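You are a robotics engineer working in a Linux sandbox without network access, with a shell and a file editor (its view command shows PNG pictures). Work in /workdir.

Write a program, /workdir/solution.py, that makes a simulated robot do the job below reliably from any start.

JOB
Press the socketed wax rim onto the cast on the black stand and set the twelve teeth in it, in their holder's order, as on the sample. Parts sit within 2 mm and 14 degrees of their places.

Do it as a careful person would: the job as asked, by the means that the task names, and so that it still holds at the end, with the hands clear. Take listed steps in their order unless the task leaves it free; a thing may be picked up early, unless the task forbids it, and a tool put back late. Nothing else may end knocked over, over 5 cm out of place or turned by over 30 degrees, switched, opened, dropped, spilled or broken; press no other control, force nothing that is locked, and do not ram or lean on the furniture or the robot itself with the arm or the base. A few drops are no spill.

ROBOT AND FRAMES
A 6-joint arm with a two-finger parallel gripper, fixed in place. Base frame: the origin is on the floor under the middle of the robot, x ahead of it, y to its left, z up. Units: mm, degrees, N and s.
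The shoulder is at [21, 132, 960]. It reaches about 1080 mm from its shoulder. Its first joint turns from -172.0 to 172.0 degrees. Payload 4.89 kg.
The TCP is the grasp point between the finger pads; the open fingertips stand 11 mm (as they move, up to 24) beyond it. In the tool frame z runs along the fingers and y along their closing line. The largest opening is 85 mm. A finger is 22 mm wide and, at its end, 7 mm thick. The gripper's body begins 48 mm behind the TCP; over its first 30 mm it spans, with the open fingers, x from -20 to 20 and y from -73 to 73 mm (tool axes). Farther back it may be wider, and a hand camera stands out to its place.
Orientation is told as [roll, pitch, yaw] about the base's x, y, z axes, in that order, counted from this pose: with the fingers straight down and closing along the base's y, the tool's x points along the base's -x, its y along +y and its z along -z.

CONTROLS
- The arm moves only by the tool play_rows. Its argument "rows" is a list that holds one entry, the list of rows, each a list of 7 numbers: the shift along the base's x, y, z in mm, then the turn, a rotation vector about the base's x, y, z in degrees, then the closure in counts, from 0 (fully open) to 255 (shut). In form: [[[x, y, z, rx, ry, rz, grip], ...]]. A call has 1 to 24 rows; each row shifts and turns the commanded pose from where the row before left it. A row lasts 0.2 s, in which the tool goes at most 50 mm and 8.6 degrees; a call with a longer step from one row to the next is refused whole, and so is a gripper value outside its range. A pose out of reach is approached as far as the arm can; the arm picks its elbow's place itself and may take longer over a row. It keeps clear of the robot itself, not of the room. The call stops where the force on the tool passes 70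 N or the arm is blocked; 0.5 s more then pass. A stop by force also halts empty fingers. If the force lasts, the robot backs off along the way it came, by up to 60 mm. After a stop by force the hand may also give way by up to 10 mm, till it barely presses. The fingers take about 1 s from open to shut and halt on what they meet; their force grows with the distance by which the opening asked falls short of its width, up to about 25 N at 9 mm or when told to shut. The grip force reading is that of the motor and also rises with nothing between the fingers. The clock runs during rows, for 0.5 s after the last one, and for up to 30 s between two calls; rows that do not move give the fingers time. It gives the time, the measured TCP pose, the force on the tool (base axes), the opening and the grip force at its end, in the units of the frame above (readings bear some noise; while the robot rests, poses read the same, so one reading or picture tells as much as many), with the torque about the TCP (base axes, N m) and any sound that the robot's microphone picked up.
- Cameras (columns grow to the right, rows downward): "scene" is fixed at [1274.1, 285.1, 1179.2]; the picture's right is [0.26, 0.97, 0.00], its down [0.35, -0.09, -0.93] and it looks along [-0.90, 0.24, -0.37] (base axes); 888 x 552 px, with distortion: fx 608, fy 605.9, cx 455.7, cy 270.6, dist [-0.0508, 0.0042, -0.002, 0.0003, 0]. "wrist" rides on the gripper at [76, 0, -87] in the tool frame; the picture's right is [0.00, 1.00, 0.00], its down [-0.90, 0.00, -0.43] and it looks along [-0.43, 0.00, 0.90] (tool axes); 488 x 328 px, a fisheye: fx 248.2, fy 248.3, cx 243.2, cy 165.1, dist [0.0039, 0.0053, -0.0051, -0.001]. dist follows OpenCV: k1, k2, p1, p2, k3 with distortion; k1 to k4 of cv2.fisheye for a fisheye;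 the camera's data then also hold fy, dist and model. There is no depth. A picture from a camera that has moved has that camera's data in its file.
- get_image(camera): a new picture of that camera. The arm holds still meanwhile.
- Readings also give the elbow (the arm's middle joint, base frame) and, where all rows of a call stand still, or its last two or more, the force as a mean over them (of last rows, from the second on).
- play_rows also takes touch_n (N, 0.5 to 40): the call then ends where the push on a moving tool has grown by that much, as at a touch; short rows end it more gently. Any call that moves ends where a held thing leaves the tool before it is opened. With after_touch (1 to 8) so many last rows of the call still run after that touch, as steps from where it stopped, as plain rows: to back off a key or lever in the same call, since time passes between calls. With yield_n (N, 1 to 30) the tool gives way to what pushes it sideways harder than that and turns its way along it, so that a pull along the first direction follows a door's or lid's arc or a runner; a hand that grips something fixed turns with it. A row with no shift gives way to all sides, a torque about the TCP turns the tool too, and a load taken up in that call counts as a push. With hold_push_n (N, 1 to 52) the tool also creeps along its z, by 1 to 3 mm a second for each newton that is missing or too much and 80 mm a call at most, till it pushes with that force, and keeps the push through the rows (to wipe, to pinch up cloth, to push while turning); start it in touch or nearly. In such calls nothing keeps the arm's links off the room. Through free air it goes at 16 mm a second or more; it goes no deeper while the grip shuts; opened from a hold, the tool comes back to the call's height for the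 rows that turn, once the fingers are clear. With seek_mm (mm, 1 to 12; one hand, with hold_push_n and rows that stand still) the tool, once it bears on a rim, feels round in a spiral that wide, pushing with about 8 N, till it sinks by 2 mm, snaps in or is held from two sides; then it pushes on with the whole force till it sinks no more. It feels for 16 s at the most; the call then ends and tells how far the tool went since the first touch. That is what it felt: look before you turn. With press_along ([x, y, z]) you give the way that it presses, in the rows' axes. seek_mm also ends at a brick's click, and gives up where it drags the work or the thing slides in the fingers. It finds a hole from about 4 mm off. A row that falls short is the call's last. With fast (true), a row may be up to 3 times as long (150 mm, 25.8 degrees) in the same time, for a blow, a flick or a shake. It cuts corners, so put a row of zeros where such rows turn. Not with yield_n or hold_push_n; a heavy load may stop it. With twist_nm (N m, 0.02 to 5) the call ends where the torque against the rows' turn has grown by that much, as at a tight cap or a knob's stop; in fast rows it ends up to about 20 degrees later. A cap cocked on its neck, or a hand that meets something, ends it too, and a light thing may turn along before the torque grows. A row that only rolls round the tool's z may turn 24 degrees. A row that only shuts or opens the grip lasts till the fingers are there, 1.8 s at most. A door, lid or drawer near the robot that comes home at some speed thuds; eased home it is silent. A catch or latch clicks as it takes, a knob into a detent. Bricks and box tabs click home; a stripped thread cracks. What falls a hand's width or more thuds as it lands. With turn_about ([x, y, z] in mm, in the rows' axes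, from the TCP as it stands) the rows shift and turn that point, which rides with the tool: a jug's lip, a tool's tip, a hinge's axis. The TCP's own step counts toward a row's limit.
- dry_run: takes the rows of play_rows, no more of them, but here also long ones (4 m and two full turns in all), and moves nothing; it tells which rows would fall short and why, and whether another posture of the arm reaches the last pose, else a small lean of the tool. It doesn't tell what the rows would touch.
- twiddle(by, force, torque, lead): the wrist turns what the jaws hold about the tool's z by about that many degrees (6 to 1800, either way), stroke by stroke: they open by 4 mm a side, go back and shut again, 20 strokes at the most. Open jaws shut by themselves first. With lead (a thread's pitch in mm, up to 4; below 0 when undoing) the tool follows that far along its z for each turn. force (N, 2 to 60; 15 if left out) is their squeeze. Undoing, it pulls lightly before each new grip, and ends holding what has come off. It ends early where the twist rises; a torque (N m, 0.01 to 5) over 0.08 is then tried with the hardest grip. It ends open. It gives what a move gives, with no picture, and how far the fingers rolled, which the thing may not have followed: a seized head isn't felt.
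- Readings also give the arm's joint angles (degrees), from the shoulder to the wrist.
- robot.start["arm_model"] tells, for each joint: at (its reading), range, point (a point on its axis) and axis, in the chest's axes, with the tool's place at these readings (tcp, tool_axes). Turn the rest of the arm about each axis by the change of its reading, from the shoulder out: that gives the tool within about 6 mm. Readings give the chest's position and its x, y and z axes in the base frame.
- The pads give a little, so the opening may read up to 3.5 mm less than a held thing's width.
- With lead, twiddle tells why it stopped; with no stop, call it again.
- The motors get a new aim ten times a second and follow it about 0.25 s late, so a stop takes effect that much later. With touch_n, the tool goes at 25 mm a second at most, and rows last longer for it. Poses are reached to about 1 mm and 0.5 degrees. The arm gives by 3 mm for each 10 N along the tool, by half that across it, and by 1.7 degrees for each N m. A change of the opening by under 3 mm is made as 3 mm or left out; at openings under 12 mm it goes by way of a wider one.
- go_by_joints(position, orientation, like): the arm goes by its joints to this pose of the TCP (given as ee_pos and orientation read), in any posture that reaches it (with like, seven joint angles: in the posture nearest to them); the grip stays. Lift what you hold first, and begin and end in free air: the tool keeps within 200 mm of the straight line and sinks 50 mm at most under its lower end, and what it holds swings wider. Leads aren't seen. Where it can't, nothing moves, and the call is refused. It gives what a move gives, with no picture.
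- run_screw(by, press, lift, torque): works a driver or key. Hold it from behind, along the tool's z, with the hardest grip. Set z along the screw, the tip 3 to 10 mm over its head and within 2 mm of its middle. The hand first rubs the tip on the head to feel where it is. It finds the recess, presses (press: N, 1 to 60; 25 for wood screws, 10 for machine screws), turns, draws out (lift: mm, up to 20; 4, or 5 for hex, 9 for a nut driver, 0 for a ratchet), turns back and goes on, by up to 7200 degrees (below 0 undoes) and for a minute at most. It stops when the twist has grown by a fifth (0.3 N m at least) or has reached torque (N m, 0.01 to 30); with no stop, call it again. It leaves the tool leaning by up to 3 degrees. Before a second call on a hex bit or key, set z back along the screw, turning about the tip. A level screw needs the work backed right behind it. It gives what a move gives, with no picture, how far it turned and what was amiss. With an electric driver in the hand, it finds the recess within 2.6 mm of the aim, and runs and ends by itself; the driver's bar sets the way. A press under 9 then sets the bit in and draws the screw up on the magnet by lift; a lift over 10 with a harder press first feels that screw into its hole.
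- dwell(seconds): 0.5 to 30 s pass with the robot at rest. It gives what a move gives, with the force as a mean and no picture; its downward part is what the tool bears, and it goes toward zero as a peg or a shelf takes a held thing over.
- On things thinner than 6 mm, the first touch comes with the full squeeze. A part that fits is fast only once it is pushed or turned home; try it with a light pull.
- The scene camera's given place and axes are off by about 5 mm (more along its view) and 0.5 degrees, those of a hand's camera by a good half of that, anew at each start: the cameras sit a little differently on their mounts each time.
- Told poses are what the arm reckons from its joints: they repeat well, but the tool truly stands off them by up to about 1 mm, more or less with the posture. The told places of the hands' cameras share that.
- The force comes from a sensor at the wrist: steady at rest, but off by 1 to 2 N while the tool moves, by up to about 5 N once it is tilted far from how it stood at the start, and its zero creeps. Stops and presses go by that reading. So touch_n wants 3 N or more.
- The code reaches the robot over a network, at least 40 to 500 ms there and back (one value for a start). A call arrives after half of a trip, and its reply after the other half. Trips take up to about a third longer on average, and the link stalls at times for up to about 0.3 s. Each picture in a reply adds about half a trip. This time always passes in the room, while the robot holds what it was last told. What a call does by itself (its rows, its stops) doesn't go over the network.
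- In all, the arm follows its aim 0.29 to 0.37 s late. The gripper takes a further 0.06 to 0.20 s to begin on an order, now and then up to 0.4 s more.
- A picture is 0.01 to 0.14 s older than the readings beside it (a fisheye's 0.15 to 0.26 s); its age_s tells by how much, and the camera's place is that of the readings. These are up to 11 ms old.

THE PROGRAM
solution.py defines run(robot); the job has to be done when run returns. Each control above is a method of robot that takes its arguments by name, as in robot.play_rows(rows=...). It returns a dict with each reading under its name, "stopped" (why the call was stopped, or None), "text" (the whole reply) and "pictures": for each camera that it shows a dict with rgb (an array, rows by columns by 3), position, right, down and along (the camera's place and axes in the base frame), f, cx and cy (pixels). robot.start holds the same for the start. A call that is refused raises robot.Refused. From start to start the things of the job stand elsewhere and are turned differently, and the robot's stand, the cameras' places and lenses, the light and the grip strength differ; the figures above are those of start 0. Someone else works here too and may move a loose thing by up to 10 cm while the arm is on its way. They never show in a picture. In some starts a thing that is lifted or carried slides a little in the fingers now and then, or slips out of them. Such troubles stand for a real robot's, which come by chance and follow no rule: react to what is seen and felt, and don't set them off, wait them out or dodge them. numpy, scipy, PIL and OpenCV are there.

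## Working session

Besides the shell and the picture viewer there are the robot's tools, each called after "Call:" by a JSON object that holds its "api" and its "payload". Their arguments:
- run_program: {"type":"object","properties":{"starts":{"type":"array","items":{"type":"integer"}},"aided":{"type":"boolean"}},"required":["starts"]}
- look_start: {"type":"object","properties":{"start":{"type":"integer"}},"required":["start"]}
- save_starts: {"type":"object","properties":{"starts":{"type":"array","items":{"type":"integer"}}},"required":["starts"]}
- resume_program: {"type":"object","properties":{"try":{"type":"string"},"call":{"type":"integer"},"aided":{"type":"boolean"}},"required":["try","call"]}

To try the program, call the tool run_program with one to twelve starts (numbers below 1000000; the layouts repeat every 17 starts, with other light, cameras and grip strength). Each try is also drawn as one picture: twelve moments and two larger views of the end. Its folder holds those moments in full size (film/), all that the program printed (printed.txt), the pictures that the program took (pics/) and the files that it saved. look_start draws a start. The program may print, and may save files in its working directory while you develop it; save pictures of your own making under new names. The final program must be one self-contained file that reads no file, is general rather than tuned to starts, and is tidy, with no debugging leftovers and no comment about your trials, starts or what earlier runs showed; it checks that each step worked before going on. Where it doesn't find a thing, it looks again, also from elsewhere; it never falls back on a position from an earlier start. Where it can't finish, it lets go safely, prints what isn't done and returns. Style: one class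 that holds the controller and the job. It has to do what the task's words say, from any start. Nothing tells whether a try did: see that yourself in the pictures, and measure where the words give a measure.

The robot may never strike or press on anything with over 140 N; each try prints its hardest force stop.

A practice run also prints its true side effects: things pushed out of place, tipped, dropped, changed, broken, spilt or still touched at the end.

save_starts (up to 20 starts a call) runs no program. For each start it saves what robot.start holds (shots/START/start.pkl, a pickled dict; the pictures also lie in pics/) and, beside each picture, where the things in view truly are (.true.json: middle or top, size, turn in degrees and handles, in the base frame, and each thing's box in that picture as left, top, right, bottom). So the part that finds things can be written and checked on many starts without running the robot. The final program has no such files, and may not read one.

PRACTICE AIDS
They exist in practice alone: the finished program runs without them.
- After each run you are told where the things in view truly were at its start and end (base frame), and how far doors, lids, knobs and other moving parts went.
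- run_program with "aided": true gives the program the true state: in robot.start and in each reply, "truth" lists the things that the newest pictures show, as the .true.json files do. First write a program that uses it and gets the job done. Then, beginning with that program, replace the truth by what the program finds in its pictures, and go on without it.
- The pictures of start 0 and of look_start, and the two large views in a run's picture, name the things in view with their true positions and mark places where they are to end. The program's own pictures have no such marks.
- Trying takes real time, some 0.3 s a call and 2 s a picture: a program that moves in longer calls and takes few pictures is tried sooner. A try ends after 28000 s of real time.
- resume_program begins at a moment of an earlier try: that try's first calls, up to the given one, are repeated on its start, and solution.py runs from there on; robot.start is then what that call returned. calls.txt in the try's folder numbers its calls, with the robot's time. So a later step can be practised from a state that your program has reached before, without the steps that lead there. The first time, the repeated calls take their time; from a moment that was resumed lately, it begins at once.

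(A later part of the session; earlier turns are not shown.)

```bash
        others = [t for t in (*self.seated.values(), self.held) if t and t is not thing]
        masks = [self.hidden(view, others) for view in views]
        views = [SimpleNamespace(**vars(view)) for view in views]
        spreads = np.r_[spread, np.repeat((3, 0.4), 3) if calibrate else np.full(6, 1e-4), 0.1,
                        np.full(3 * len(views), 0.08 if len(views) > 1 else 1e-4)]
        total = np.zeros(len(spreads))
        misfit = 1.0
        rounds = [(3, 6, jump)] * (3 if calibrate else 1)
        for reach, scale, leap in rounds + [(3, 1.5, 0), (2, 1, 0), (2, 0.6, 0), (1.5, 0.5, 0)]:
            matrix, vector = np.diag(spreads ** -2), -total / spreads ** 2
            misses = []
            for i, (view, mask) in enumerate(zip(views, masks)):
                found = self.edges(thing, view, mask, reach, leap)
                if found is None:
                    continue
                points, planes, miss, weight = found
                miss = miss - total[12]
                camera = view.pose @ self.eye
                slopes = np.c_[
                    planes @ axes, np.radians(np.cross(points - thing.pose[:3, 3], planes)) @ axes,
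                    -planes @ view.pose[:3, :3],
                    -np.radians(np.cross(points - camera[:3, 3], planes)) @ view.pose[:3, :3],
                    np.ones(len(miss)), -planes]
                weighted = slopes.T * weight / (1 + (miss / scale) ** 2) / 0.6 ** 2
                index = np.r_[:13, 13 + 3 * i:16 + 3 * i]
                matrix[np.ix_(index, index)] += weighted @ slopes
                vector[index] += weighted @ miss
                misses.append(np.where(weight > 0.3, miss ** 2 / (miss ** 2 + 0.5), 1))
            if not misses:
                return 1.0
            step = np.linalg.solve(matrix, vector)
            total += step
            thing.pose = moved(thing.pose, axes @ step[:3], axes @ step[3:6])
            if calibrate:
                self.eye = moved(self.eye, step[6:9], step[9:12])
            for view, shift in zip(views, step[13:].reshape(-1, 3)):
                view.pose = moved(view.pose, shift)
            misfit = np.concatenate(misses).mean()
        return misfit

    def find_yaw(self, thing, view):
        """Find how the cast or the rim is turned, from a picture from above."""
        trials = []
        for yaw in range(0, 360, 5):
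            pose = frame(thing.pose[:3, 3], yaw)
            _, pixels, normals = self.outline(thing.kind, pose, view)
            score = best_shift(getattr(view, thing.kind), pixels[::2], normals[::2], 24)[1]
            trials.append(SimpleNamespace(kind=thing.kind, pose=pose, score=score))
        trials.sort(key=lambda trial: -trial.score)
        thing.pose = min(trials[:8], key=lambda trial: self.fit(trial, [view], LEVEL, 24)).pose

    # ----------------------------------------------------- the height map

    def cells(self, points):
        return place(inv(self.bench), points)[..., :2] + MAP

    def above(self, points, heights):
        """How high each point is over a height map."""
        x, y = np.clip(np.round(self.cells(points)), 0, 2 * MAP - 1).astype(int).T
        return points[..., 2] - self.bench[2, 3] - heights[y, x]

    def room(self, pose, opening, heights):
        return self.above(place(pose, hand(round(opening))), heights).min()

    def chart(self, without=None):
        """Enter the stand, the rim and the teeth in the height maps."""
        blocks = []
        if self.cast:
            blocks += [place(self.cast.pose, part)
                       for part in [ring(36, 45, 45), *solids("cast")]]
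        if self.rim and self.rim is not without:
            line, out = arch(np.linspace(-1.42, 1.42, 25))
            for half, drop in ((5.5, 0), (8, 7)):
                wall = np.stack([line + half * out, line - half * out], axis=1) - drop * UP
                blocks += [place(self.rim.pose, wall[i:i + 2].reshape(-1, 3)) for i in range(24)]
            blocks.append(place(self.rim.pose, line[2:-2] - 12 * UP))
        blocks += [place(tooth.pose, corners(tooth.kind) if tooth.kind else ring(17, 9, 9))
                   for tooth in (*self.loose, *self.seated.values()) if tooth is not without]
        heights = np.zeros_like(self.ground)
        for block in sorted(blocks, key=lambda points: points[:, 2].max()):
            fill(heights, self.cells(block), float(block[:, 2].max() - self.bench[2, 3]))
        heights = np.maximum(heights, self.ground)
        self.maps = [cv2.dilate(heights, disc(margin)) for margin in MARGINS]

    def top_view(self, views, channel, height):
        """A channel of each picture laid on a level plane; NaN where unseen."""
        x, y = np.meshgrid(*[np.arange(-MAP, MAP, 4) + 1.5] * 2)
        plane = place(self.bench, np.stack([x, y, height + 0 * x], -1))
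        layers = []
        for view in views:
            pixels = cv2.resize(self.project(view, plane), None, fx=4, fy=4)
            unseen = cv2.dilate(self.hidden(view), disc(12)) > 0
            unseen[240:] = True
            layers.append(sample(np.where(unseen, np.float32("nan"), getattr(view, channel)),
                                 pixels))
        return np.array(layers)

    def footprint(self, views, channel, height):
        """The least value that any picture shows for each cell of a plane."""
        return np.nan_to_num(np.fmin.reduce(self.top_view(views, channel, height)))

    def find_holder(self, views):
        """The pose of the holder's red strip, y pointing away from the robot."""
        for patch in patches(self.footprint(views, "red", 13) > 0.6, 2500, 8000):
            middle, size, angle = cv2.minAreaRect(patch.astype(np.float32))
            if 215 < max(size) < 290 and min(size) < 34:
                pose = self.bench @ frame((middle[0] - MAP, middle[1] - MAP, 0),
                                          angle + 90 * (size[0] < size[1]))
                return pose if pose[:2, 1] @ pose[:2, 3] > 0 else pose @ HALF_TURN
        return None

    def map_ground(self, views):
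        """Map the holder and all that stands about on the bench."""
        ground = np.zeros_like(self.ground)
        ground[MAP + 72:] = 20
        ground[MAP + 240:] = ground[MAP + 60:, :MAP - 370] = 200
        holder = self.find_holder(views)
        holder = self.bench if holder is None else holder
        for x, y, height in (((-134, 134), (-29, 17), 8), ((-126, 126), (-9.5, 9.5), 13)):
            fill(ground, self.cells(place(holder, box(x, y, (0, 1), 300))), height)
        for level, height, spare in ((1, 36, 1), (38, 50, 9)):
            mask = (self.footprint(views, "colour", level) > 0.2).astype(np.uint8)
            outlines = cv2.findContours(mask, cv2.RETR_EXTERNAL, cv2.CHAIN_APPROX_SIMPLE)[0]
            cv2.drawContours(mask, outlines, -1, 1, -1)
            mask = cv2.morphologyEx(mask * ~np.isin(ground, (8, 13)), cv2.MORPH_OPEN, disc(7))
            blocks = np.zeros_like(ground)
            for patch in patches(mask, 300, 15000):
                middle = patch.mean(0)
                if (abs(middle - MAP) < (250, 190)).all() and all(
                        norm(middle - self.cells(thing.pose[:3, 3])) > 35
                        for thing in (self.cast, self.rim)):
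                    fill(blocks, patch, height)
            ground = np.maximum(ground, cv2.dilate(blocks, disc(spare)))
        self.ground = ground

    # ----------------------------------------------------- finding things

    def find_bench(self):
        """Look round for the tooth holder; the bench is mapped from there."""
        for radius, bearing in product((600, 700), (35, 50, 20, 70, 0)):
            self.travel(frame(yaw=bearing) @ frame((radius, 0, BENCH_HEIGHT + 310)) @ DOWN)
            holder = self.find_holder_from(self.look())
            if holder is not None:
                self.bench = holder
                return
        raise RuntimeError("the tooth holder was not found")

    def find_holder_from(self, view):
        self.bench = frame((*view.pose[:2, 3], BENCH_HEIGHT))
        return self.find_holder([view])

    def survey(self, shift=0):
        """Take pictures of the whole work place from above."""
        yaw = heading(self.bench[:3, 1])
        views = []
        for x, y in ((-210, -70), (-210, -210), (-20, -210), (170, -210), (170, -70), (-20, -60)):
            spot = place(self.bench, (x - shift, y + shift, 0))
            self.travel(self.aim(spot, yaw, 0, 90, 250), OPEN)
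            views.append(self.look())
        self.white = np.median([view.white for view in views], axis=0)
        return views

    def spot_cast(self, views):
        found = patches(self.footprint(views, "teal", 49) > 0.05, 1500, 5000)
        found = [patch.mean(0) - MAP for patch in found if np.ptp(patch, axis=0).max() < 85]
        found = [middle for middle in found if -260 < middle[1] < 50]
        if not found:
            raise RuntimeError("the cast was not found")
        return SimpleNamespace(kind="cast", pose=self.bench @ frame((*min(found, key=norm), 0)))

    def spot_rim(self, views):
        """The rim is the pink arch that has no teeth, unlike the sample."""
        yellow = cv2.blur((self.footprint(views, "yellow", 2) > 0.1).astype(np.float32), (90, 90))
        for height in (RIM_HEIGHT, SEAT_HEIGHT):
            for patch in patches(self.footprint(views, "red", height - 5) > 0.25, 1300, 3800):
                (x, y), size, _ = cv2.minAreaRect(patch.astype(np.float32))
                if 42 < min(size) and max(size) < 80 and y < MAP + 130 \
                        and yellow[int(y), int(x)] < 0.1:
                    middle = cv2.minEnclosingCircle(patch.astype(np.float32))[0]
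                    middle = (middle + patch.mean(0)) / 2 - MAP
                    return SimpleNamespace(kind="rim", pose=self.bench @ frame((*middle, height)))
        raise RuntimeError("the wax rim was not found")

    def ivory(self, view):
        """A mask of the pixels that may show a tooth."""
        relief = cv2.morphologyEx(view.tooth, cv2.MORPH_TOPHAT, np.ones((61, 61), np.uint8))
        tinted = (view.yellow > 0.075) | ((view.light > 225) & (view.yellow > 0.02))
        return (tinted & (view.yellow < 0.38) & (abs(view.red - 0.07) < 0.16)
                & (relief > 0.45 * view.tooth) & (relief > 50)
                & (self.hidden(view, self.seated.values()) == 0))

    def spot_teeth(self, views):
        """Renew the list of loose teeth from ivory specks whose rays meet."""
        origins, sights, owners = [], [], []
        for i, view in enumerate(views):
            for patch in patches(self.ivory(view), 6, 450):
                if np.ptp(patch, axis=0).max() < 30:
                    origin, sight = self.rays(view, patch.mean(0))
                    origins.append(origin)
                    sights.append(sight)
                    owners.append(i)
        if not owners:
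            self.loose = []
            return
        origins, sights, owners = np.array(origins), np.array(sights), np.array(owners)
        across = np.eye(3) - sights[:, :, None] * sights[:, None]

        def meet(rays):
            return np.linalg.solve(across[rays].sum(0) + 1e-9 * np.eye(3),
                                   np.einsum("nij,nj->i", across[rays], origins[rays]))

        meetings = []
        for pair in combinations(range(len(owners)), 2):
            point = meet(list(pair))
            near_stand = norm(point[:2] - self.cast.pose[:2, 3]) < 46
            if -3 < point[2] - self.bench[2, 3] < (80 if near_stand else 27):
                miss = norm(np.einsum("nij,nj->ni", across, point - origins), axis=1)
                rays = np.flatnonzero(miss < 3.5)
                meetings.append((np.sum(miss[rays] - 7), rays))
        free, teeth = np.ones(len(owners), bool), []
        for _, rays in sorted(meetings, key=lambda meeting: meeting[0]):
            rays = rays[free[rays]]
            if len(set(owners[rays])) < 2:
                continue
            free[rays] = False
            point = meet(rays)
            if self.above(point, self.ground) > -8 and all(
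                    norm(point - self.middle(tooth)) > 8 for tooth in teeth):
                known = [tooth for tooth in self.loose if norm(point - self.middle(tooth)) < 4]
                teeth.append(known[0] if known else
                             SimpleNamespace(kind=None, pose=frame(point - 8 * UP)))
        self.loose = teeth

    @staticmethod
    def middle(tooth):
        return place(tooth.pose, 8 * UP)

    def viewpoint(self, point, taken, styles):
        """The best free pose to see a point from, unlike the bearings taken."""
        options = []
        last = self.posture(self.tool).last
        for (rank, style), yaw in product(enumerate(styles), range(0, 360, 15)):
            pose = self.aim(point, yaw, *style)
            apart = min([abs(wrap(2 * (yaw - other))) / 2 + abs(wrap(yaw - other)) / 9
                         for other in taken] + [65])
            arm = self.posture(pose)
            cost = 14 * rank - apart + abs(arm.last - last) / 15 + abs(arm.last) / 30
            options.append((cost, yaw, pose))
        for _, yaw, pose in sorted(options, key=lambda option: option[0]):
            sight = unit((pose @ self.eye)[:3, 3] - point)
            line = point - 3 * UP + np.arange(12, 75, 3)[:, None] * sight
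            if (self.reaches(pose, 15) and self.above(line, self.maps[-1]).min() > 0
                    and self.room(pose, OPEN, self.maps[-1]) > 9):
                return yaw, pose
        raise RuntimeError("there is no free place to look from")

    def look_at(self, point, taken, styles=((42, 45, 75), (40, 48, 100), (25, 60, 125), (0, 80, 165))):
        yaw, pose = self.viewpoint(point, taken, styles)
        taken.append(yaw)
        self.travel(pose, OPEN)
        return self.look()

    def tangent_planes(self, view, point):
        """Planes of sight that touch the ivory patch seen near a point."""
        scale = self.focal[0] / norm(point - (view.pose @ self.eye)[:3, 3])
        found = patches(cv2.morphologyEx(self.ivory(view).astype(np.uint8), cv2.MORPH_OPEN,
                                         disc(1)), 18 * scale ** 2, 230 * scale ** 2)
        aimed = self.project(view, point)
        patch = min(found, key=lambda pixels: norm(pixels.mean(0) - aimed), default=None)
        if patch is None or norm(patch.mean(0) - aimed) > 11 * scale:
            return None
        a, b, share, normals = silhouette([patch], 1)
        pixels = patch[a] * (1 - share) + patch[b] * share
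        miss, weight = find_edges(view.tooth, pixels, normals, 2.5)
        pixels += normals * (miss * (weight > 0))[:, None]
        outward = ring(0, 1, 1)[:, :2]
        touch = pixels[np.argmax(pixels @ outward.T, axis=0)]
        origin, sight = self.rays(view, touch)
        planes = unit(np.cross(sight, self.rays(view, touch + outward[:, ::-1] * (1, -1))[1]))
        return np.c_[planes, planes @ (origin - point)]

    def guesses(self, planes, point, kinds):
        """Standing and lying teeth that fit between the planes, best first."""
        normals, offsets = planes[:, :3], planes[:, 3]
        found = []
        for kind in kinds:
            flat = 98 if "incisor" in kind else 80
            for pitch, roll, span in ((0, 0, 180), (80, 0, 360), (0, flat, 360)):
                for yaw in range(0, span, 10):
                    pose = frame(point, yaw, pitch, roll) @ frame(-8 * UP)
                    gaps = offsets - ((place(pose, corners(kind)) - point) @ normals.T).max(0)
                    miss = np.zeros(len(gaps))
                    for _ in range(3):
                        weighted = normals.T / (1 + (miss / 0.5) ** 2)
                        shift = np.linalg.solve(weighted @ normals + 0.01 * np.eye(3),
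                                                weighted @ gaps)
                        miss = gaps - normals @ shift
                    found.append(SimpleNamespace(kind=kind, pose=moved(pose, shift),
                                                 misfit=np.log1p((miss / 0.4) ** 2).mean()))
        return self.distinct(found, 7)

    @staticmethod
    def distinct(guesses, count):
        kept = []
        for guess in sorted(guesses, key=lambda guess: guess.misfit):
            if len(kept) < count and all(guess.kind != other.kind
                                         or tooth_angle(guess.pose, other.pose) > 35
                                         for other in kept):
                kept.append(guess)
        return kept

    def recognise(self, views, point, kinds):
        """The two best explanations of the tooth that is seen near a point."""
        planes = [self.tangent_planes(view, point) for view in views]
        planes = [found for found in planes if found is not None]
        if len(planes) < 2:
            return []
        guesses = self.guesses(np.vstack(planes), point, kinds)
        for guess in guesses:
            lean = 0.5 if tilt(guess.pose) < 45 else 4
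            guess.misfit = self.fit(guess, views, (2, 2, 2, lean, lean, 15))
        return self.distinct(guesses, 2)

    def inspect(self, tooth):
        """Look at a tooth from several sides until its kind and pose are plain."""
        self.chart(without=tooth)
        point, taken, views, best = self.middle(tooth), [], [], []
        for count in range(1, 7):
            views.append(self.look_at(point, taken))
            if count < 3:
                continue
            best = self.recognise(views, point, TEETH)
            if not best:
                if count > 3:
                    break
                continue
            point = self.middle(best[0])
            if best[0].misfit < 0.3 and best[-1].misfit > 1.15 * best[0].misfit + 0.02:
                break
        if best and best[0].misfit < 0.5:
            tooth.kind, tooth.pose = best[0].kind, best[0].pose
        else:
            self.forget(tooth)

    def forget(self, tooth):
        self.loose = [other for other in self.loose if other is not tooth]

    def measure(self, thing, count, calibrate=False):
        """Measure the cast or the rim from above and from several sides."""
        self.chart()
        point = place(thing.pose, (0, 0, 58 if thing.kind == "cast" else 3))
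        taken = []
        views = [self.look_at(point, taken, ((0, 82, 140), (0, 82, 175), (15, 68, 160)))]
        self.find_yaw(thing, views[0])
        point[:2] = thing.pose[:2, 3]
        if calibrate:
            yaw = taken[0] + 180
            poses = [self.aim(point, yaw + d, 0, 82, 140) for d in (0, 25, -25, 50, -50, 90, -90)]
            for pose in [pose for pose in poses if self.reaches(pose)][:1]:
                self.travel(pose)
                views.append(self.look())
        while len(views) < count:
            views.append(self.look_at(point, taken, ((35, 46, 95), (25, 56, 125), (0, 80, 175))))
        if self.fit(thing, views, LEVEL, 24, calibrate=calibrate) > 0.55:
            raise RuntimeError(f"the {thing.kind} could not be measured")

    def confirm(self, thing, spread=SLIDING):
        """Check with one picture that a thing is where it was, and refine that."""
        before = thing.pose
        if (self.fit(thing, [self.look()], spread, 6) > 0.62
                or norm(thing.pose[:3, 3] - before[:3, 3]) > 3):
            thing.pose = before
            raise RuntimeError(f"the {thing.kind} is not where it was")

    def take_stock(self, shift=0):
        """Find everything anew."""
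        first = self.cast is None
        views = self.survey(shift)
        if self.rim_fast:
            self.find_seated_rim(views)
        else:
            self.cast, self.rim = self.spot_cast(views), self.spot_rim(views)
            self.map_ground(views)
            if norm(self.rim.pose[:2, 3] - self.cast.pose[:2, 3]) > 40:
                self.measure(self.cast, 5, calibrate=first)
                self.bench[2, 3] = self.cast.pose[2, 3]
                self.rim = self.spot_rim(views)
        self.map_ground(views)
        self.spot_teeth(views)
        self.chart()

    def find_seated_rim(self, views):
        found = patches(self.footprint(views, "colour", SEAT_HEIGHT - 10) > 0.1, 2200, 5500)
        middles = [place(self.bench, (*(patch.mean(0) - MAP), SEAT_HEIGHT)) for patch in found]
        if middles:
            middle = min(middles, key=lambda point: norm(point - self.rim.pose[:3, 3]))
            if 6 < norm(middle - self.rim.pose[:3, 3]) < 120:
                self.rim.pose[:3, 3] = middle
        self.cast.pose = moved(self.rim.pose, -SEAT_HEIGHT * UP)
        self.measure(self.rim, 3)
        self.cast.pose = moved(self.rim.pose, -SEAT_HEIGHT * UP)

    # ----------------------------------------------------------- handling

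    def take(self, thing, grasp):
        """Pick a thing up, and see how it sits in the fingers."""
        relative = inv(thing.pose) @ grasp.pose
        self.travel(moved(grasp.pose, 20 * UP), grasp.opening)
        self.confirm(thing, SLIDING if thing is self.rim else (*SLIDING[:5], 0.5))
        goal = thing.pose @ relative
        self.trim(moved(goal, 14 * UP))
        if self.glide(moved(goal, 2 * UP), 3, touch_n=3):
            self.trim(moved(goal, 2 * UP))
            self.feel_down(self.tool[2, 3] - goal[2, 3] + (3 if grasp.low else 0))
            if self.state["ft_force"][2] - self.rest_force > 2.5:
                self.play([self.row(UP)])
        if self.tool[2, 3] > goal[2, 3] + 1.8:
            raise RuntimeError(f"the fingers met something beside the {thing.kind}")
        self.jaws(grasp.width - (3.4 if thing is self.rim else 4.2))
        self.held, self.hold = thing, inv(self.tool) @ thing.pose
        self.hold[1, 3] -= (inv(self.tool) @ goal)[1, 3]
        self.gripped = self.state["grip_width"]
        if not -2.6 < self.gripped - grasp.width < 1.5:
            raise RuntimeError(f"the {thing.kind} was not gripped as planned")
        self.rise(20)
        self.check_hold(self.look())

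    def check_hold(self, view):
        """Measure the held thing in the fingers."""
        thing = self.held
        spread = (2, 1, 2, 3, 3, 3) if thing is self.rim else (1, 0.5, 0.1, 3, 2, 0.5)
        if self.state["grip_width"] < self.gripped - 2.5:
            self.held = None
            raise RuntimeError(f"the {thing.kind} slipped out of the fingers")
        if self.fit(thing, [view], spread, 8, self.tool[:3, :3]) > 0.62:
            raise RuntimeError(f"the {thing.kind} does not sit well in the fingers")
        self.hold = inv(self.tool) @ thing.pose

    def let_go(self, gap=4):
        self.held = None
        self.jaws(self.state["grip_width"] + gap)
        self.rise(22)

    def set_down(self, pose):
        """Put the held thing down on a free place."""
        goal = pose @ inv(self.hold)
        self.travel(moved(goal, 12 * UP))
        self.feel_down(16, 1.5)
        self.let_go(6)

    # ------------------------------------------------------------ the rim

    def rim_grasp(self, seat):
        """A grip on the rim's wall: squeezed across the arch it would crack."""
        options = []
        for angle, flip in product((1.12, -1.12, 0.9, -0.9), (0, 180)):
            (point,), (out,) = arch(np.array([angle]))
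            relative = frame(point + (TIP - 5) * UP, heading(out) + 90 + flip) @ DOWN
            pose = self.rim.pose @ relative
            free = sum(self.room(pose, 20, heights) > 1 for heights in self.maps)
            if free and self.reaches(pose, 25) and self.reaches(seat @ relative, 30):
                turns = sum(abs(self.posture(p).last) for p in (pose, seat @ relative))
                options.append((turns / 400 - free - abs(angle), pose))
        if not options:
            raise RuntimeError("there is no room to grip the rim")
        pose = min(options, key=lambda option: option[0])[1]
        return SimpleNamespace(pose=pose, opening=20, width=12, low=False)

    def lay_rim(self, seat):
        self.chart(without=self.rim)
        self.take(self.rim, self.rim_grasp(seat))
        goal = seat @ inv(self.hold)
        self.travel(moved(goal, 35 * UP - 70 * goal[:3, 0]))
        self.confirm(self.cast)
        seat = moved(self.cast.pose, SEAT_HEIGHT * UP)
        self.travel(moved(seat @ inv(self.hold), 20 * UP))
        self.check_hold(self.look())
        self.trim(moved(seat @ inv(self.hold), 11 * UP))
        self.feel_down(15)
        self.let_go(7)

    def press_rim(self):
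        """Press on both sides of the arch, harder and harder, till it snaps."""
        poses = [self.rim.pose @ frame((0, 1, TIP), yaw) @ DOWN for yaw in (90, -90)]
        self.travel(moved(min(poses, key=lambda pose: abs(self.posture(pose).last)), 10 * UP), 33)
        if not self.feel_down(16, 1.5):
            raise RuntimeError("the rim was not felt on the cast")
        for force in (10, 16, 22, 29, 36, 43, 50):
            done = self.snapped
            self.play([self.row()] * 8, hold_push_n=force)
            if done:
                break
        self.play([self.row(4 * UP)] * int(force / 8 + 1))
        self.rise(20)

    def rim_holds(self):
        """Try the rim with a light pull."""
        grasp = self.rim_grasp(self.rim.pose)
        self.travel(moved(grasp.pose, 12 * UP), grasp.opening)
        self.trim(grasp.pose)
        self.jaws(grasp.width - 3.4)
        before = self.tool[2, 3]
        self.play([self.row(0.5 * UP)] * 4 + [self.row()] * 2, touch_n=3)
        lifted = self.tool[2, 3] - before
        self.play([self.row(-lifted * UP)])
        self.let_go(7)
        return lifted < 1

    def seat_rim(self):
        seat = moved(self.cast.pose, SEAT_HEIGHT * UP)
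        self.measure(self.rim, 3)
        self.snapped = False
        if norm(self.rim.pose[:3, 3] - seat[:3, 3]) > 3:
            self.lay_rim(seat)
            self.measure(self.rim, 2)
        seat = moved(self.cast.pose, SEAT_HEIGHT * UP)
        if norm(self.rim.pose[:3, 3] - seat[:3, 3]) > 4 or norm(turn_between(self.rim.pose, seat)) > 7:
            raise RuntimeError("the rim does not lie on the ridge")
        self.press_rim()
        self.measure(self.rim, 7, calibrate=True)
        self.chart(without=self.rim)
        if not self.snapped and not self.rim_holds():
            raise RuntimeError("the rim did not go home")
        self.rim_fast = True
        self.cast.pose = moved(self.rim.pose, -SEAT_HEIGHT * UP)
        self.bench[2, 3] = self.cast.pose[2, 3]

    # ---------------------------------------------------------- the teeth

    def grasp(self, tooth, axis, offset, slant=0, lean=0):
        """A grip that closes along an axis of the tooth, if there is room.

        The offset is the tooth's place along the pads' end; the slant turns
        the tool about the closing line and the lean tips it toward the robot.
        """
        standing = tilt(tooth.pose) < 45
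        closing = tooth.pose[:3, :3] @ axis
        if abs(closing[2]) > 0.5:
            return None
        contact = place(tooth.pose, (10 if slant and "incisor" in tooth.kind else 9) * UP)
        depth, least = (3.3, -0.8) if standing else (4.5, 1.3)
        pose = frame(contact - depth * UP, heading(closing) - 90, slant) @ DOWN \
            @ frame((-offset, 0, -TIP))
        if standing and tilt(tooth.pose) > 3:
            pose = moved(pose, turn=swing(UP, tooth.pose[:3, 2]), about=contact)
        pose = moved(pose, turn=lean * unit(np.cross(contact - self.base, UP)), about=contact)
        if not self.reaches(pose, 22):
            return None
        width = np.ptp(corners(tooth.kind) @ axis)
        options = []
        for (risk, heights), gap in product(zip((3, 1, 0), self.maps), (7, 4)):
            lift = max(0, 0.3 - self.room(pose, width + gap, heights))
            if depth - lift >= least:
                options.append(SimpleNamespace(
                    pose=moved(pose, lift * UP), opening=width + gap, width=width,
                    low=not standing and lift > 0, cost=risk + (gap < 7) + 1.5 * lift + lean))
        return min(options, key=lambda option: option.cost, default=None)

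    def plan_setting(self, tooth, index):
        """Grip a standing tooth so that the pads overhang empty sockets only."""
        options = []
        for side, offset in product((1, -1), (8.3, -8.3)):
            grasp = self.grasp(tooth, np.array([0, side, 0]), offset)
            goal = socket_pose(index) @ (HALF_TURN if side * offset > 0 else np.eye(4))
            if grasp and self.reaches(self.rim.pose @ goal @ inv(tooth.pose) @ grasp.pose, 20):
                options.append((grasp.cost + 2.5 * (offset < 0), grasp, goal))
        return min(options, key=lambda option: option[0], default=None)

    def plan_raising(self, tooth):
        """Grip a lying tooth aslant, so as to stand it up on the rim.

        It goes into the wide last socket or onto the flat end behind that;
        there the pads' lower corners can hang down beside the wall.
        """
        last = socket_pose(len(SOCKETS) - 1)
        rests = [(8, frame((-24.8, 22, 0), yaw)) for yaw in range(10, 360, 30)]
        if tooth.kind != "molar":
            rests += [(0, last @ frame(yaw=yaw)) for yaw in range(0, 360, 90)]
        options = []
        for axis, slant in product(ring(0, 1, 1)[::8], (-45, -38, 38, 45, 52, 58)):
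            grasp = self.grasp(tooth, axis, -11 * np.sign(slant), slant)
            if not grasp or grasp.pose[:3, 2] @ tooth.pose[:3, 2] > 0:
                continue
            for cost, goal in rests:
                pose = self.rim.pose @ goal @ inv(tooth.pose) @ grasp.pose
                if self.reaches(pose, 20):
                    short = max(0, -self.room(pose, grasp.width + 4, self.maps[0]))
                    roomy = self.room(moved(pose, 9 * UP), grasp.width + 4, self.maps[-1]) > -short
                    if roomy and short <= -0.85 * goal[2, 3]:
                        options.append((grasp.cost + cost + short + abs(slant) / 30, grasp, goal))
        return min(options, key=lambda option: option[0], default=None)

    def plan(self, tooth, index):
        return self.plan_setting(tooth, index) if tilt(tooth.pose) < 45 else self.plan_raising(tooth)

    def free_places(self, count=4):
        """The most open places on the bench, in front of the holder."""
        space = cv2.distanceTransform((self.maps[0] < 1).astype(np.uint8), cv2.DIST_L2, 3)
        places = [(x, y) for x in range(-300, 101, 20) for y in range(-160, -59, 20)]
        stand = self.cells(self.cast.pose[:3, 3]) - MAP
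        places.sort(key=lambda p: norm(p - stand) / 20 - min(space[p[1] + MAP, p[0] + MAP], 70))
        return [place(self.bench, (x, y, 0)) for x, y in places[:3 * count:3]]

    @staticmethod
    def resting(thing, spot, yaw=0):
        """The thing's pose when it is turned and put down on a spot."""
        pose = moved(thing.pose, turn=yaw * UP)
        points = place(pose, corners(thing.kind))
        return moved(pose, spot - (*points[:, :2].mean(0), points[:, 2].min()))

    def move_to_open(self, tooth, index):
        """Carry a tooth that is hard to get at to a place where it is easy."""
        axes = [*ring(0, 1, 1)[::8], UP, -UP]
        grasps = []
        for axis, offset, lean in product(axes, (0, 8, -8), (0, 4, 8, 14, 22)):
            grasp = self.grasp(tooth, axis, offset, lean=lean)
            if grasp:
                grasp.cost += 4 * abs(axis[2]) + abs(offset - 3) / 10
                grasps.append(grasp)
        grasps.sort(key=lambda grasp: grasp.cost)
        yaws = sorted(range(-150, 181, 30), key=abs)
        for grasp, spot, yaw in product(grasps[:3], self.free_places(), yaws):
            there = SimpleNamespace(kind=tooth.kind, pose=self.resting(tooth, spot, yaw))
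            pose = there.pose @ inv(tooth.pose) @ grasp.pose
            if (self.reaches(pose, 22) and self.room(pose, grasp.opening, self.maps[-1]) > -2
                    and self.plan(there, index)):
                self.take(tooth, grasp)
                self.set_down(there.pose)
                self.inspect(tooth)
                return
        raise RuntimeError(f"there is no room to grip the {tooth.kind}")

    def line_up(self, goal):
        """Bring the held tooth to a pose in the rim's frame, by eye.

        The arm shifts in steps of about a mm, so the last bit is made by
        tipping the tool, which swings the peg by much less.
        """
        for _ in range(7):
            view = self.look()
            self.check_hold(view)
            if self.fit(self.rim, [view], SLIDING, 6) > 0.7:
                raise RuntimeError("the rim is not where it was")
            peg, wanted = self.held.pose, self.rim.pose @ goal
            shift, turn = wanted[:3, 3] - peg[:3, 3], turn_between(peg, wanted)
            if norm(turn) > 3.5:
                self.glide(moved(self.tool, shift, turn, peg[:3, 3]), 4, touch_n=3)
            elif norm(shift[:2]) > 0.8 or abs(shift[2]) > 1:
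                self.glide(moved(self.tool, shift), 4, touch_n=3)
            elif norm(shift[:2]) > 0.17:
                drop = self.tool[2, 3] - peg[2, 3]
                self.play([self.row(turn=np.degrees(np.cross(shift, UP) / drop)), self.row()])
            else:
                return

    def lower(self, goal):
        """Lower the held tooth to a pose in the rim's frame and let it go."""
        hover = moved(goal, (2 - goal[2, 3]) * UP)
        self.travel(moved(self.rim.pose @ hover @ inv(self.hold), 13 * UP))
        for dx, dy in ((0, 0), (0, 0), (0.4, 0), (-0.4, 0), (0, 0.4), (0, -0.4), (0.9, 0), (-0.9, 0)):
            self.line_up(hover @ frame((dx, dy, 0)))
            rim_top = self.rim.pose[2, 3]
            self.feel_down(self.held.pose[2, 3] - rim_top - goal[2, 3] + 2.5, 0.7)
            sunk = rim_top - self.held.pose[2, 3]
            if sunk > -goal[2, 3] - 2.5 or self.tool[2, 2] > -0.9:
                self.let_go()
                return
            self.play([self.row(3 * UP), self.row()])
        raise RuntimeError(f"the {self.held.kind} did not go into its socket")

    def sits_well(self, tooth, index):
        """Look at a tooth from two sides: is it down in its socket?"""
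        self.chart(without=tooth)
        taken = []
        seat = self.rim.pose @ socket_pose(index)
        views = [self.look_at(place(seat, 12 * UP), taken) for _ in range(2)]
        self.fit(self.rim, views, SLIDING, 6)
        tooth.pose = seat = self.rim.pose @ socket_pose(index)
        misfit = self.fit(tooth, views, (1, 1, 2, 4, 4, 3), 4)
        return (misfit < 0.55 and norm(self.middle(tooth) - place(seat, 8 * UP)) < 1.5
                and tooth_angle(tooth.pose, seat) < 11)

    def choose(self, index):
        """The handiest loose tooth for a socket, and the plan for it, if any."""
        kind = SOCKETS[index][0]
        for tooth in sorted(self.loose, key=lambda tooth: self.cells(tooth.pose[:3, 3])[0]):
            if tooth.kind is None:
                self.inspect(tooth)
        options = []
        for tooth in self.loose:
            if tooth.kind == kind:
                self.chart(without=tooth)
                plan = self.plan(tooth, index)
                cost = plan[0] if plan else 30
                options.append((cost - 40 * (tilt(tooth.pose) > 45) - tooth.pose[2, 3] * 1.5,
                                tooth, plan))
        if not options:
            raise RuntimeError(f"no loose {kind} was found")
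        return min(options, key=lambda option: option[0])[1:]

    def set_tooth(self, index):
        for _ in range(6):
            tooth, plan = self.choose(index)
            self.chart(without=tooth)
            self.busy = tooth
            if plan is None:
                self.move_to_open(tooth, index)
                continue
            _, grasp, goal = plan
            standing = tilt(tooth.pose) < 45
            self.take(tooth, grasp)
            self.lower(goal)
            if standing:
                self.seated[index] = tooth
                if self.sits_well(tooth, index):
                    self.forget(tooth)
                    return
                del self.seated[index]
                break
            self.measure_raised(tooth, goal)
        raise RuntimeError(f"the {SOCKETS[index][0]} does not sit in its socket")

    def measure_raised(self, tooth, goal):
        taken = []
        tooth.pose = self.rim.pose @ goal
        views = [self.look_at(place(tooth.pose, 11 * UP), taken) for _ in range(3)]
        self.fit(tooth, views, FREE, 12)
        if self.fit(tooth, views, FREE) > 0.45:
            raise RuntimeError(f"the {tooth.kind} did not stay upright")

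    # ------------------------------------------------------------ the job

    def free_hand(self):
        """Put down what is held, and lift the hand clear."""
        thing = self.held
        if thing and self.state["grip_width"] > self.opening + 1.5:
            if self.above(place(thing.pose, corners(thing.kind)), self.ground).min() > 3:
                self.rise(15)
                self.set_down(self.resting(thing, self.free_places()[0]))
                return
        self.let_go()

    def attempt(self, step, *arguments, tries=4):
        """Run a step; after a mishap take stock and try it again."""
        for count in range(tries):
            self.busy = None
            try:
                if count or self.cast is None:
                    self.take_stock(shift=(0, 0, 35, -35)[count % 4])
                step(*arguments)
                return True
            except (RuntimeError, self.robot.Refused) as trouble:
                print(f"Trouble: {trouble}.")
                self.free_hand()
                self.forget(self.busy)
        return False

    def run(self):
        try:
            self.find_bench()
            if self.attempt(self.seat_rim):
                for index in range(len(SOCKETS)):
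                    self.attempt(self.set_tooth, index)
            self.chart()
            self.travel(self.aim(self.bench[:3, 3] - 150 * self.bench[:3, 1],
                                 heading(self.bench[:3, 1]), 0, 90, 280), OPEN)
        except (RuntimeError, self.robot.Refused) as trouble:
            print(f"Gave up: {trouble}.")
        missing = [] if self.rim_fast else ["the rim"]
        missing += [f"tooth {n}" for i, n in enumerate(NUMBERS) if i not in self.seated]
        print("Not done: " + ", ".join(missing) if missing else "The rim and all teeth are set.")


def run(robot):
    DentureSetter(robot).run()
EOF
cd dev && python - <<'EOF'
s=open('main.py').read()
s=s.replace("""            self.feel_down(self.tool[2, 3] - goal[2, 3] + (3 if grasp.low else 0))
            if self.state["ft_force"][2] - self.rest_force > 2.5:
                self.play([self.row(UP)])
""","""            self.feel_down(self.tool[2, 3] - goal[2, 3] + (4 if grasp.low else 0))
""")
s=s.replace("self.cast = self.rim = self.held = self.hold = None","self.cast = self.rim = self.busy = None\n        self.held = self.hold = self.gripped = None")
open('main.py','w').write(s)
EOF
cat > t1.py <<'EOF'
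from main import *
import pickle,time,sys
np.set_printoptions(suppress=True,precision=2,linewidth=170)
ims=[]
for s in (18,20,25,27,28):
    st=pickle.load(open(f'../shots/{s%17}/start.pkl','rb'));D=DentureSetter(SimpleNamespace(start=st))
    L=pickle.load(open(f'../runs/014_start{s}/log.pkl','rb'));t0=time.time()
    def dev(d): D.state=d['read'];return D.develop(d['pic']['rgb'].astype(np.float32),D.tool,85)
    V=[dev(d) for d in L[:8]]
    T={(t['name'],tuple(t['centre'])):t for d in L for t in d['truth']};N={t['name']:t for t in T.values()}
    h=D.find_holder_from(V[1]);print(s,'holder',None if h is None else h[:3,3],N['tooth holder']['centre'])
    D.bench=frame((*N['tooth holder']['centre'][:2],780),-45)@frame((0,6,0)) if h is None else h
    D.white=np.median([v.white for v in V[2:]],0);V+=[dev(d) for d in L[8:]]
    D.cast=D.spot_cast(V[2:8]);D.rim=D.spot_rim(V[2:8]);print(D.cast.pose[:3,3],D.rim.pose[:3,3])
    e0=D.eye.copy()
    D.find_yaw(D.cast,V[8]);m=D.fit(D.cast,V[8:13],LEVEL,24,calibrate=True);print('cast',round(m,2),D.cast.pose[:3,3],heading(D.cast.pose[:3,0]).round(1),N['cast stand']['centre'],N['cast stand']['yaw'],D.eye[:3,3],turn_between(e0,D.eye))
    D.bench[2,3]=D.cast.pose[2,3];D.rim=D.spot_rim(V[2:8]);p=D.rim.pose[:3,3]
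    D.find_yaw(D.rim,V[14]);m=D.fit(D.rim,V[13:16],LEVEL,24);print('rim',round(m,2),p,D.rim.pose[:3,3],heading(D.rim.pose[:3,0]).round(1),N['socketed wax rim']['centre'],N['socketed wax rim']['yaw'])
    D.map_ground(V[2:8]);D.spot_teeth(V[2:8]);D.chart()
    C=np.array([t['centre'] for t in T.values() if t['name'].endswith('tooth')])
    print(len(D.loose),np.array([norm(C-D.middle(t),axis=1).min() for t in D.loose]),time.time()-t0)
    ims.append(cv2.applyColorMap((D.maps[0][850:330:-1,200:900]*4).clip(0,255).astype(np.uint8),cv2.COLORMAP_JET))
ims.append(cv2.resize(np.dstack([D.ivory(V[4]).astype(np.uint8)*255]*3),(700,520)))
cv2.imwrite('../v/a.png',cv2.resize(np.vstack([np.hstack(ims[:3]),np.hstack(ims[3:])]),None,fx=.8,fy=.8))
EOF
python t1.py
```

```text
18 holder [612.3  516.87 780.  ] [615.0, 516.0, 786.0]
[531.87 390.05 780.  ] [460.27 505.81 795.7 ]
cast 0.3 [535.38 386.34 779.29] 53.3 [536.0, 386.0, 809.0] 53.0 [ 78.71  -2.86 -88.17] [-0.19 -0.39  0.27]
rim 0.08 [461.67 503.42 794.99] [463.46 505.56 795.26] 128.1 [466.0, 508.0, 788.0] 128.0
13 [ 1.    1.07  1.19  0.41  1.02  0.56  1.65  1.78  0.97  1.39  0.65  0.95 75.65] 2.8167479038238525
20 holder None [721.0, 481.0, 786.0]
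[617.76 441.61 780.  ] [505.58 561.29 795.7 ]
cast 0.27 [610.37 437.13 780.62] -82.2 [610.0, 437.0, 809.0] -82.0 [ 81.82  -3.37 -90.93] [-0.63  0.33 -0.1 ]
rim 0.1 [499.04 555.84 796.32] [497.55 556.41 796.18] -81.1 [494.0, 555.0, 788.0] -81.0
12 [2.42 2.3  1.05 1.94 1.19 1.39 1.28 1.72 1.46 1.83 3.45 2.75] 2.553734302520752
25 holder None [657.0, 424.0, 786.0]
[574.14 328.69 780.  ] [468.01 467.65 795.7 ]
cast 0.33 [578.04 327.06 780.57] -48.7 [578.0, 327.0, 809.0] -49.0 [ 75.4   -1.73 -91.37] [ 0.12  0.06 -0.05]
rim 0.11 [471.25 467.7  796.27] [471.66 468.78 796.62] 179.7 [472.0, 472.0, 788.0] 180.0
15 [  1.05   1.22   3.98   2.13   0.82   1.34   1.3    1.4    1.37   1.97   2.25 107.58  95.13  80.07  86.64] 2.571650505065918
27 holder None [677.0, 524.0, 786.0]
[562.04 482.4  780.  ] [431.78 695.78 795.7 ]
cast 0.34 [561.63 480.91 780.49] -40.1 [561.0, 481.0, 809.0] -40.0 [ 77.07   0.23 -89.96] [0.09 0.37 0.21]
rim 0.11 [430.44 696.15 796.19] [428.63 695.28 796.25] -57.0 [426.0, 694.0, 788.0] -57.0
12 [2.07 2.07 1.79 2.25 2.1  1.87 0.96 1.4  2.72 2.12 2.32 0.91] 2.730626106262207
28 holder None [721.0, 339.0, 786.0]
[595.13 305.93 780.  ] [498.38 376.38 795.7 ]
cast 0.32 [598.58 313.06 780.05] 128.9 [599.0, 313.0, 809.0] 129.0 [ 72.01   2.77 -82.2 ] [-0.2   0.35  0.06]
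rim 0.1 [498.35 380.98 795.75] [499.44 380.85 795.67] 26.1 [501.0, 378.0, 788.0] 26.0
12 [2.35 1.17 2.51 0.96 1.28 1.97 0.58 2.67 2.61 0.93 4.31 2.23] 2.625441074371338
```

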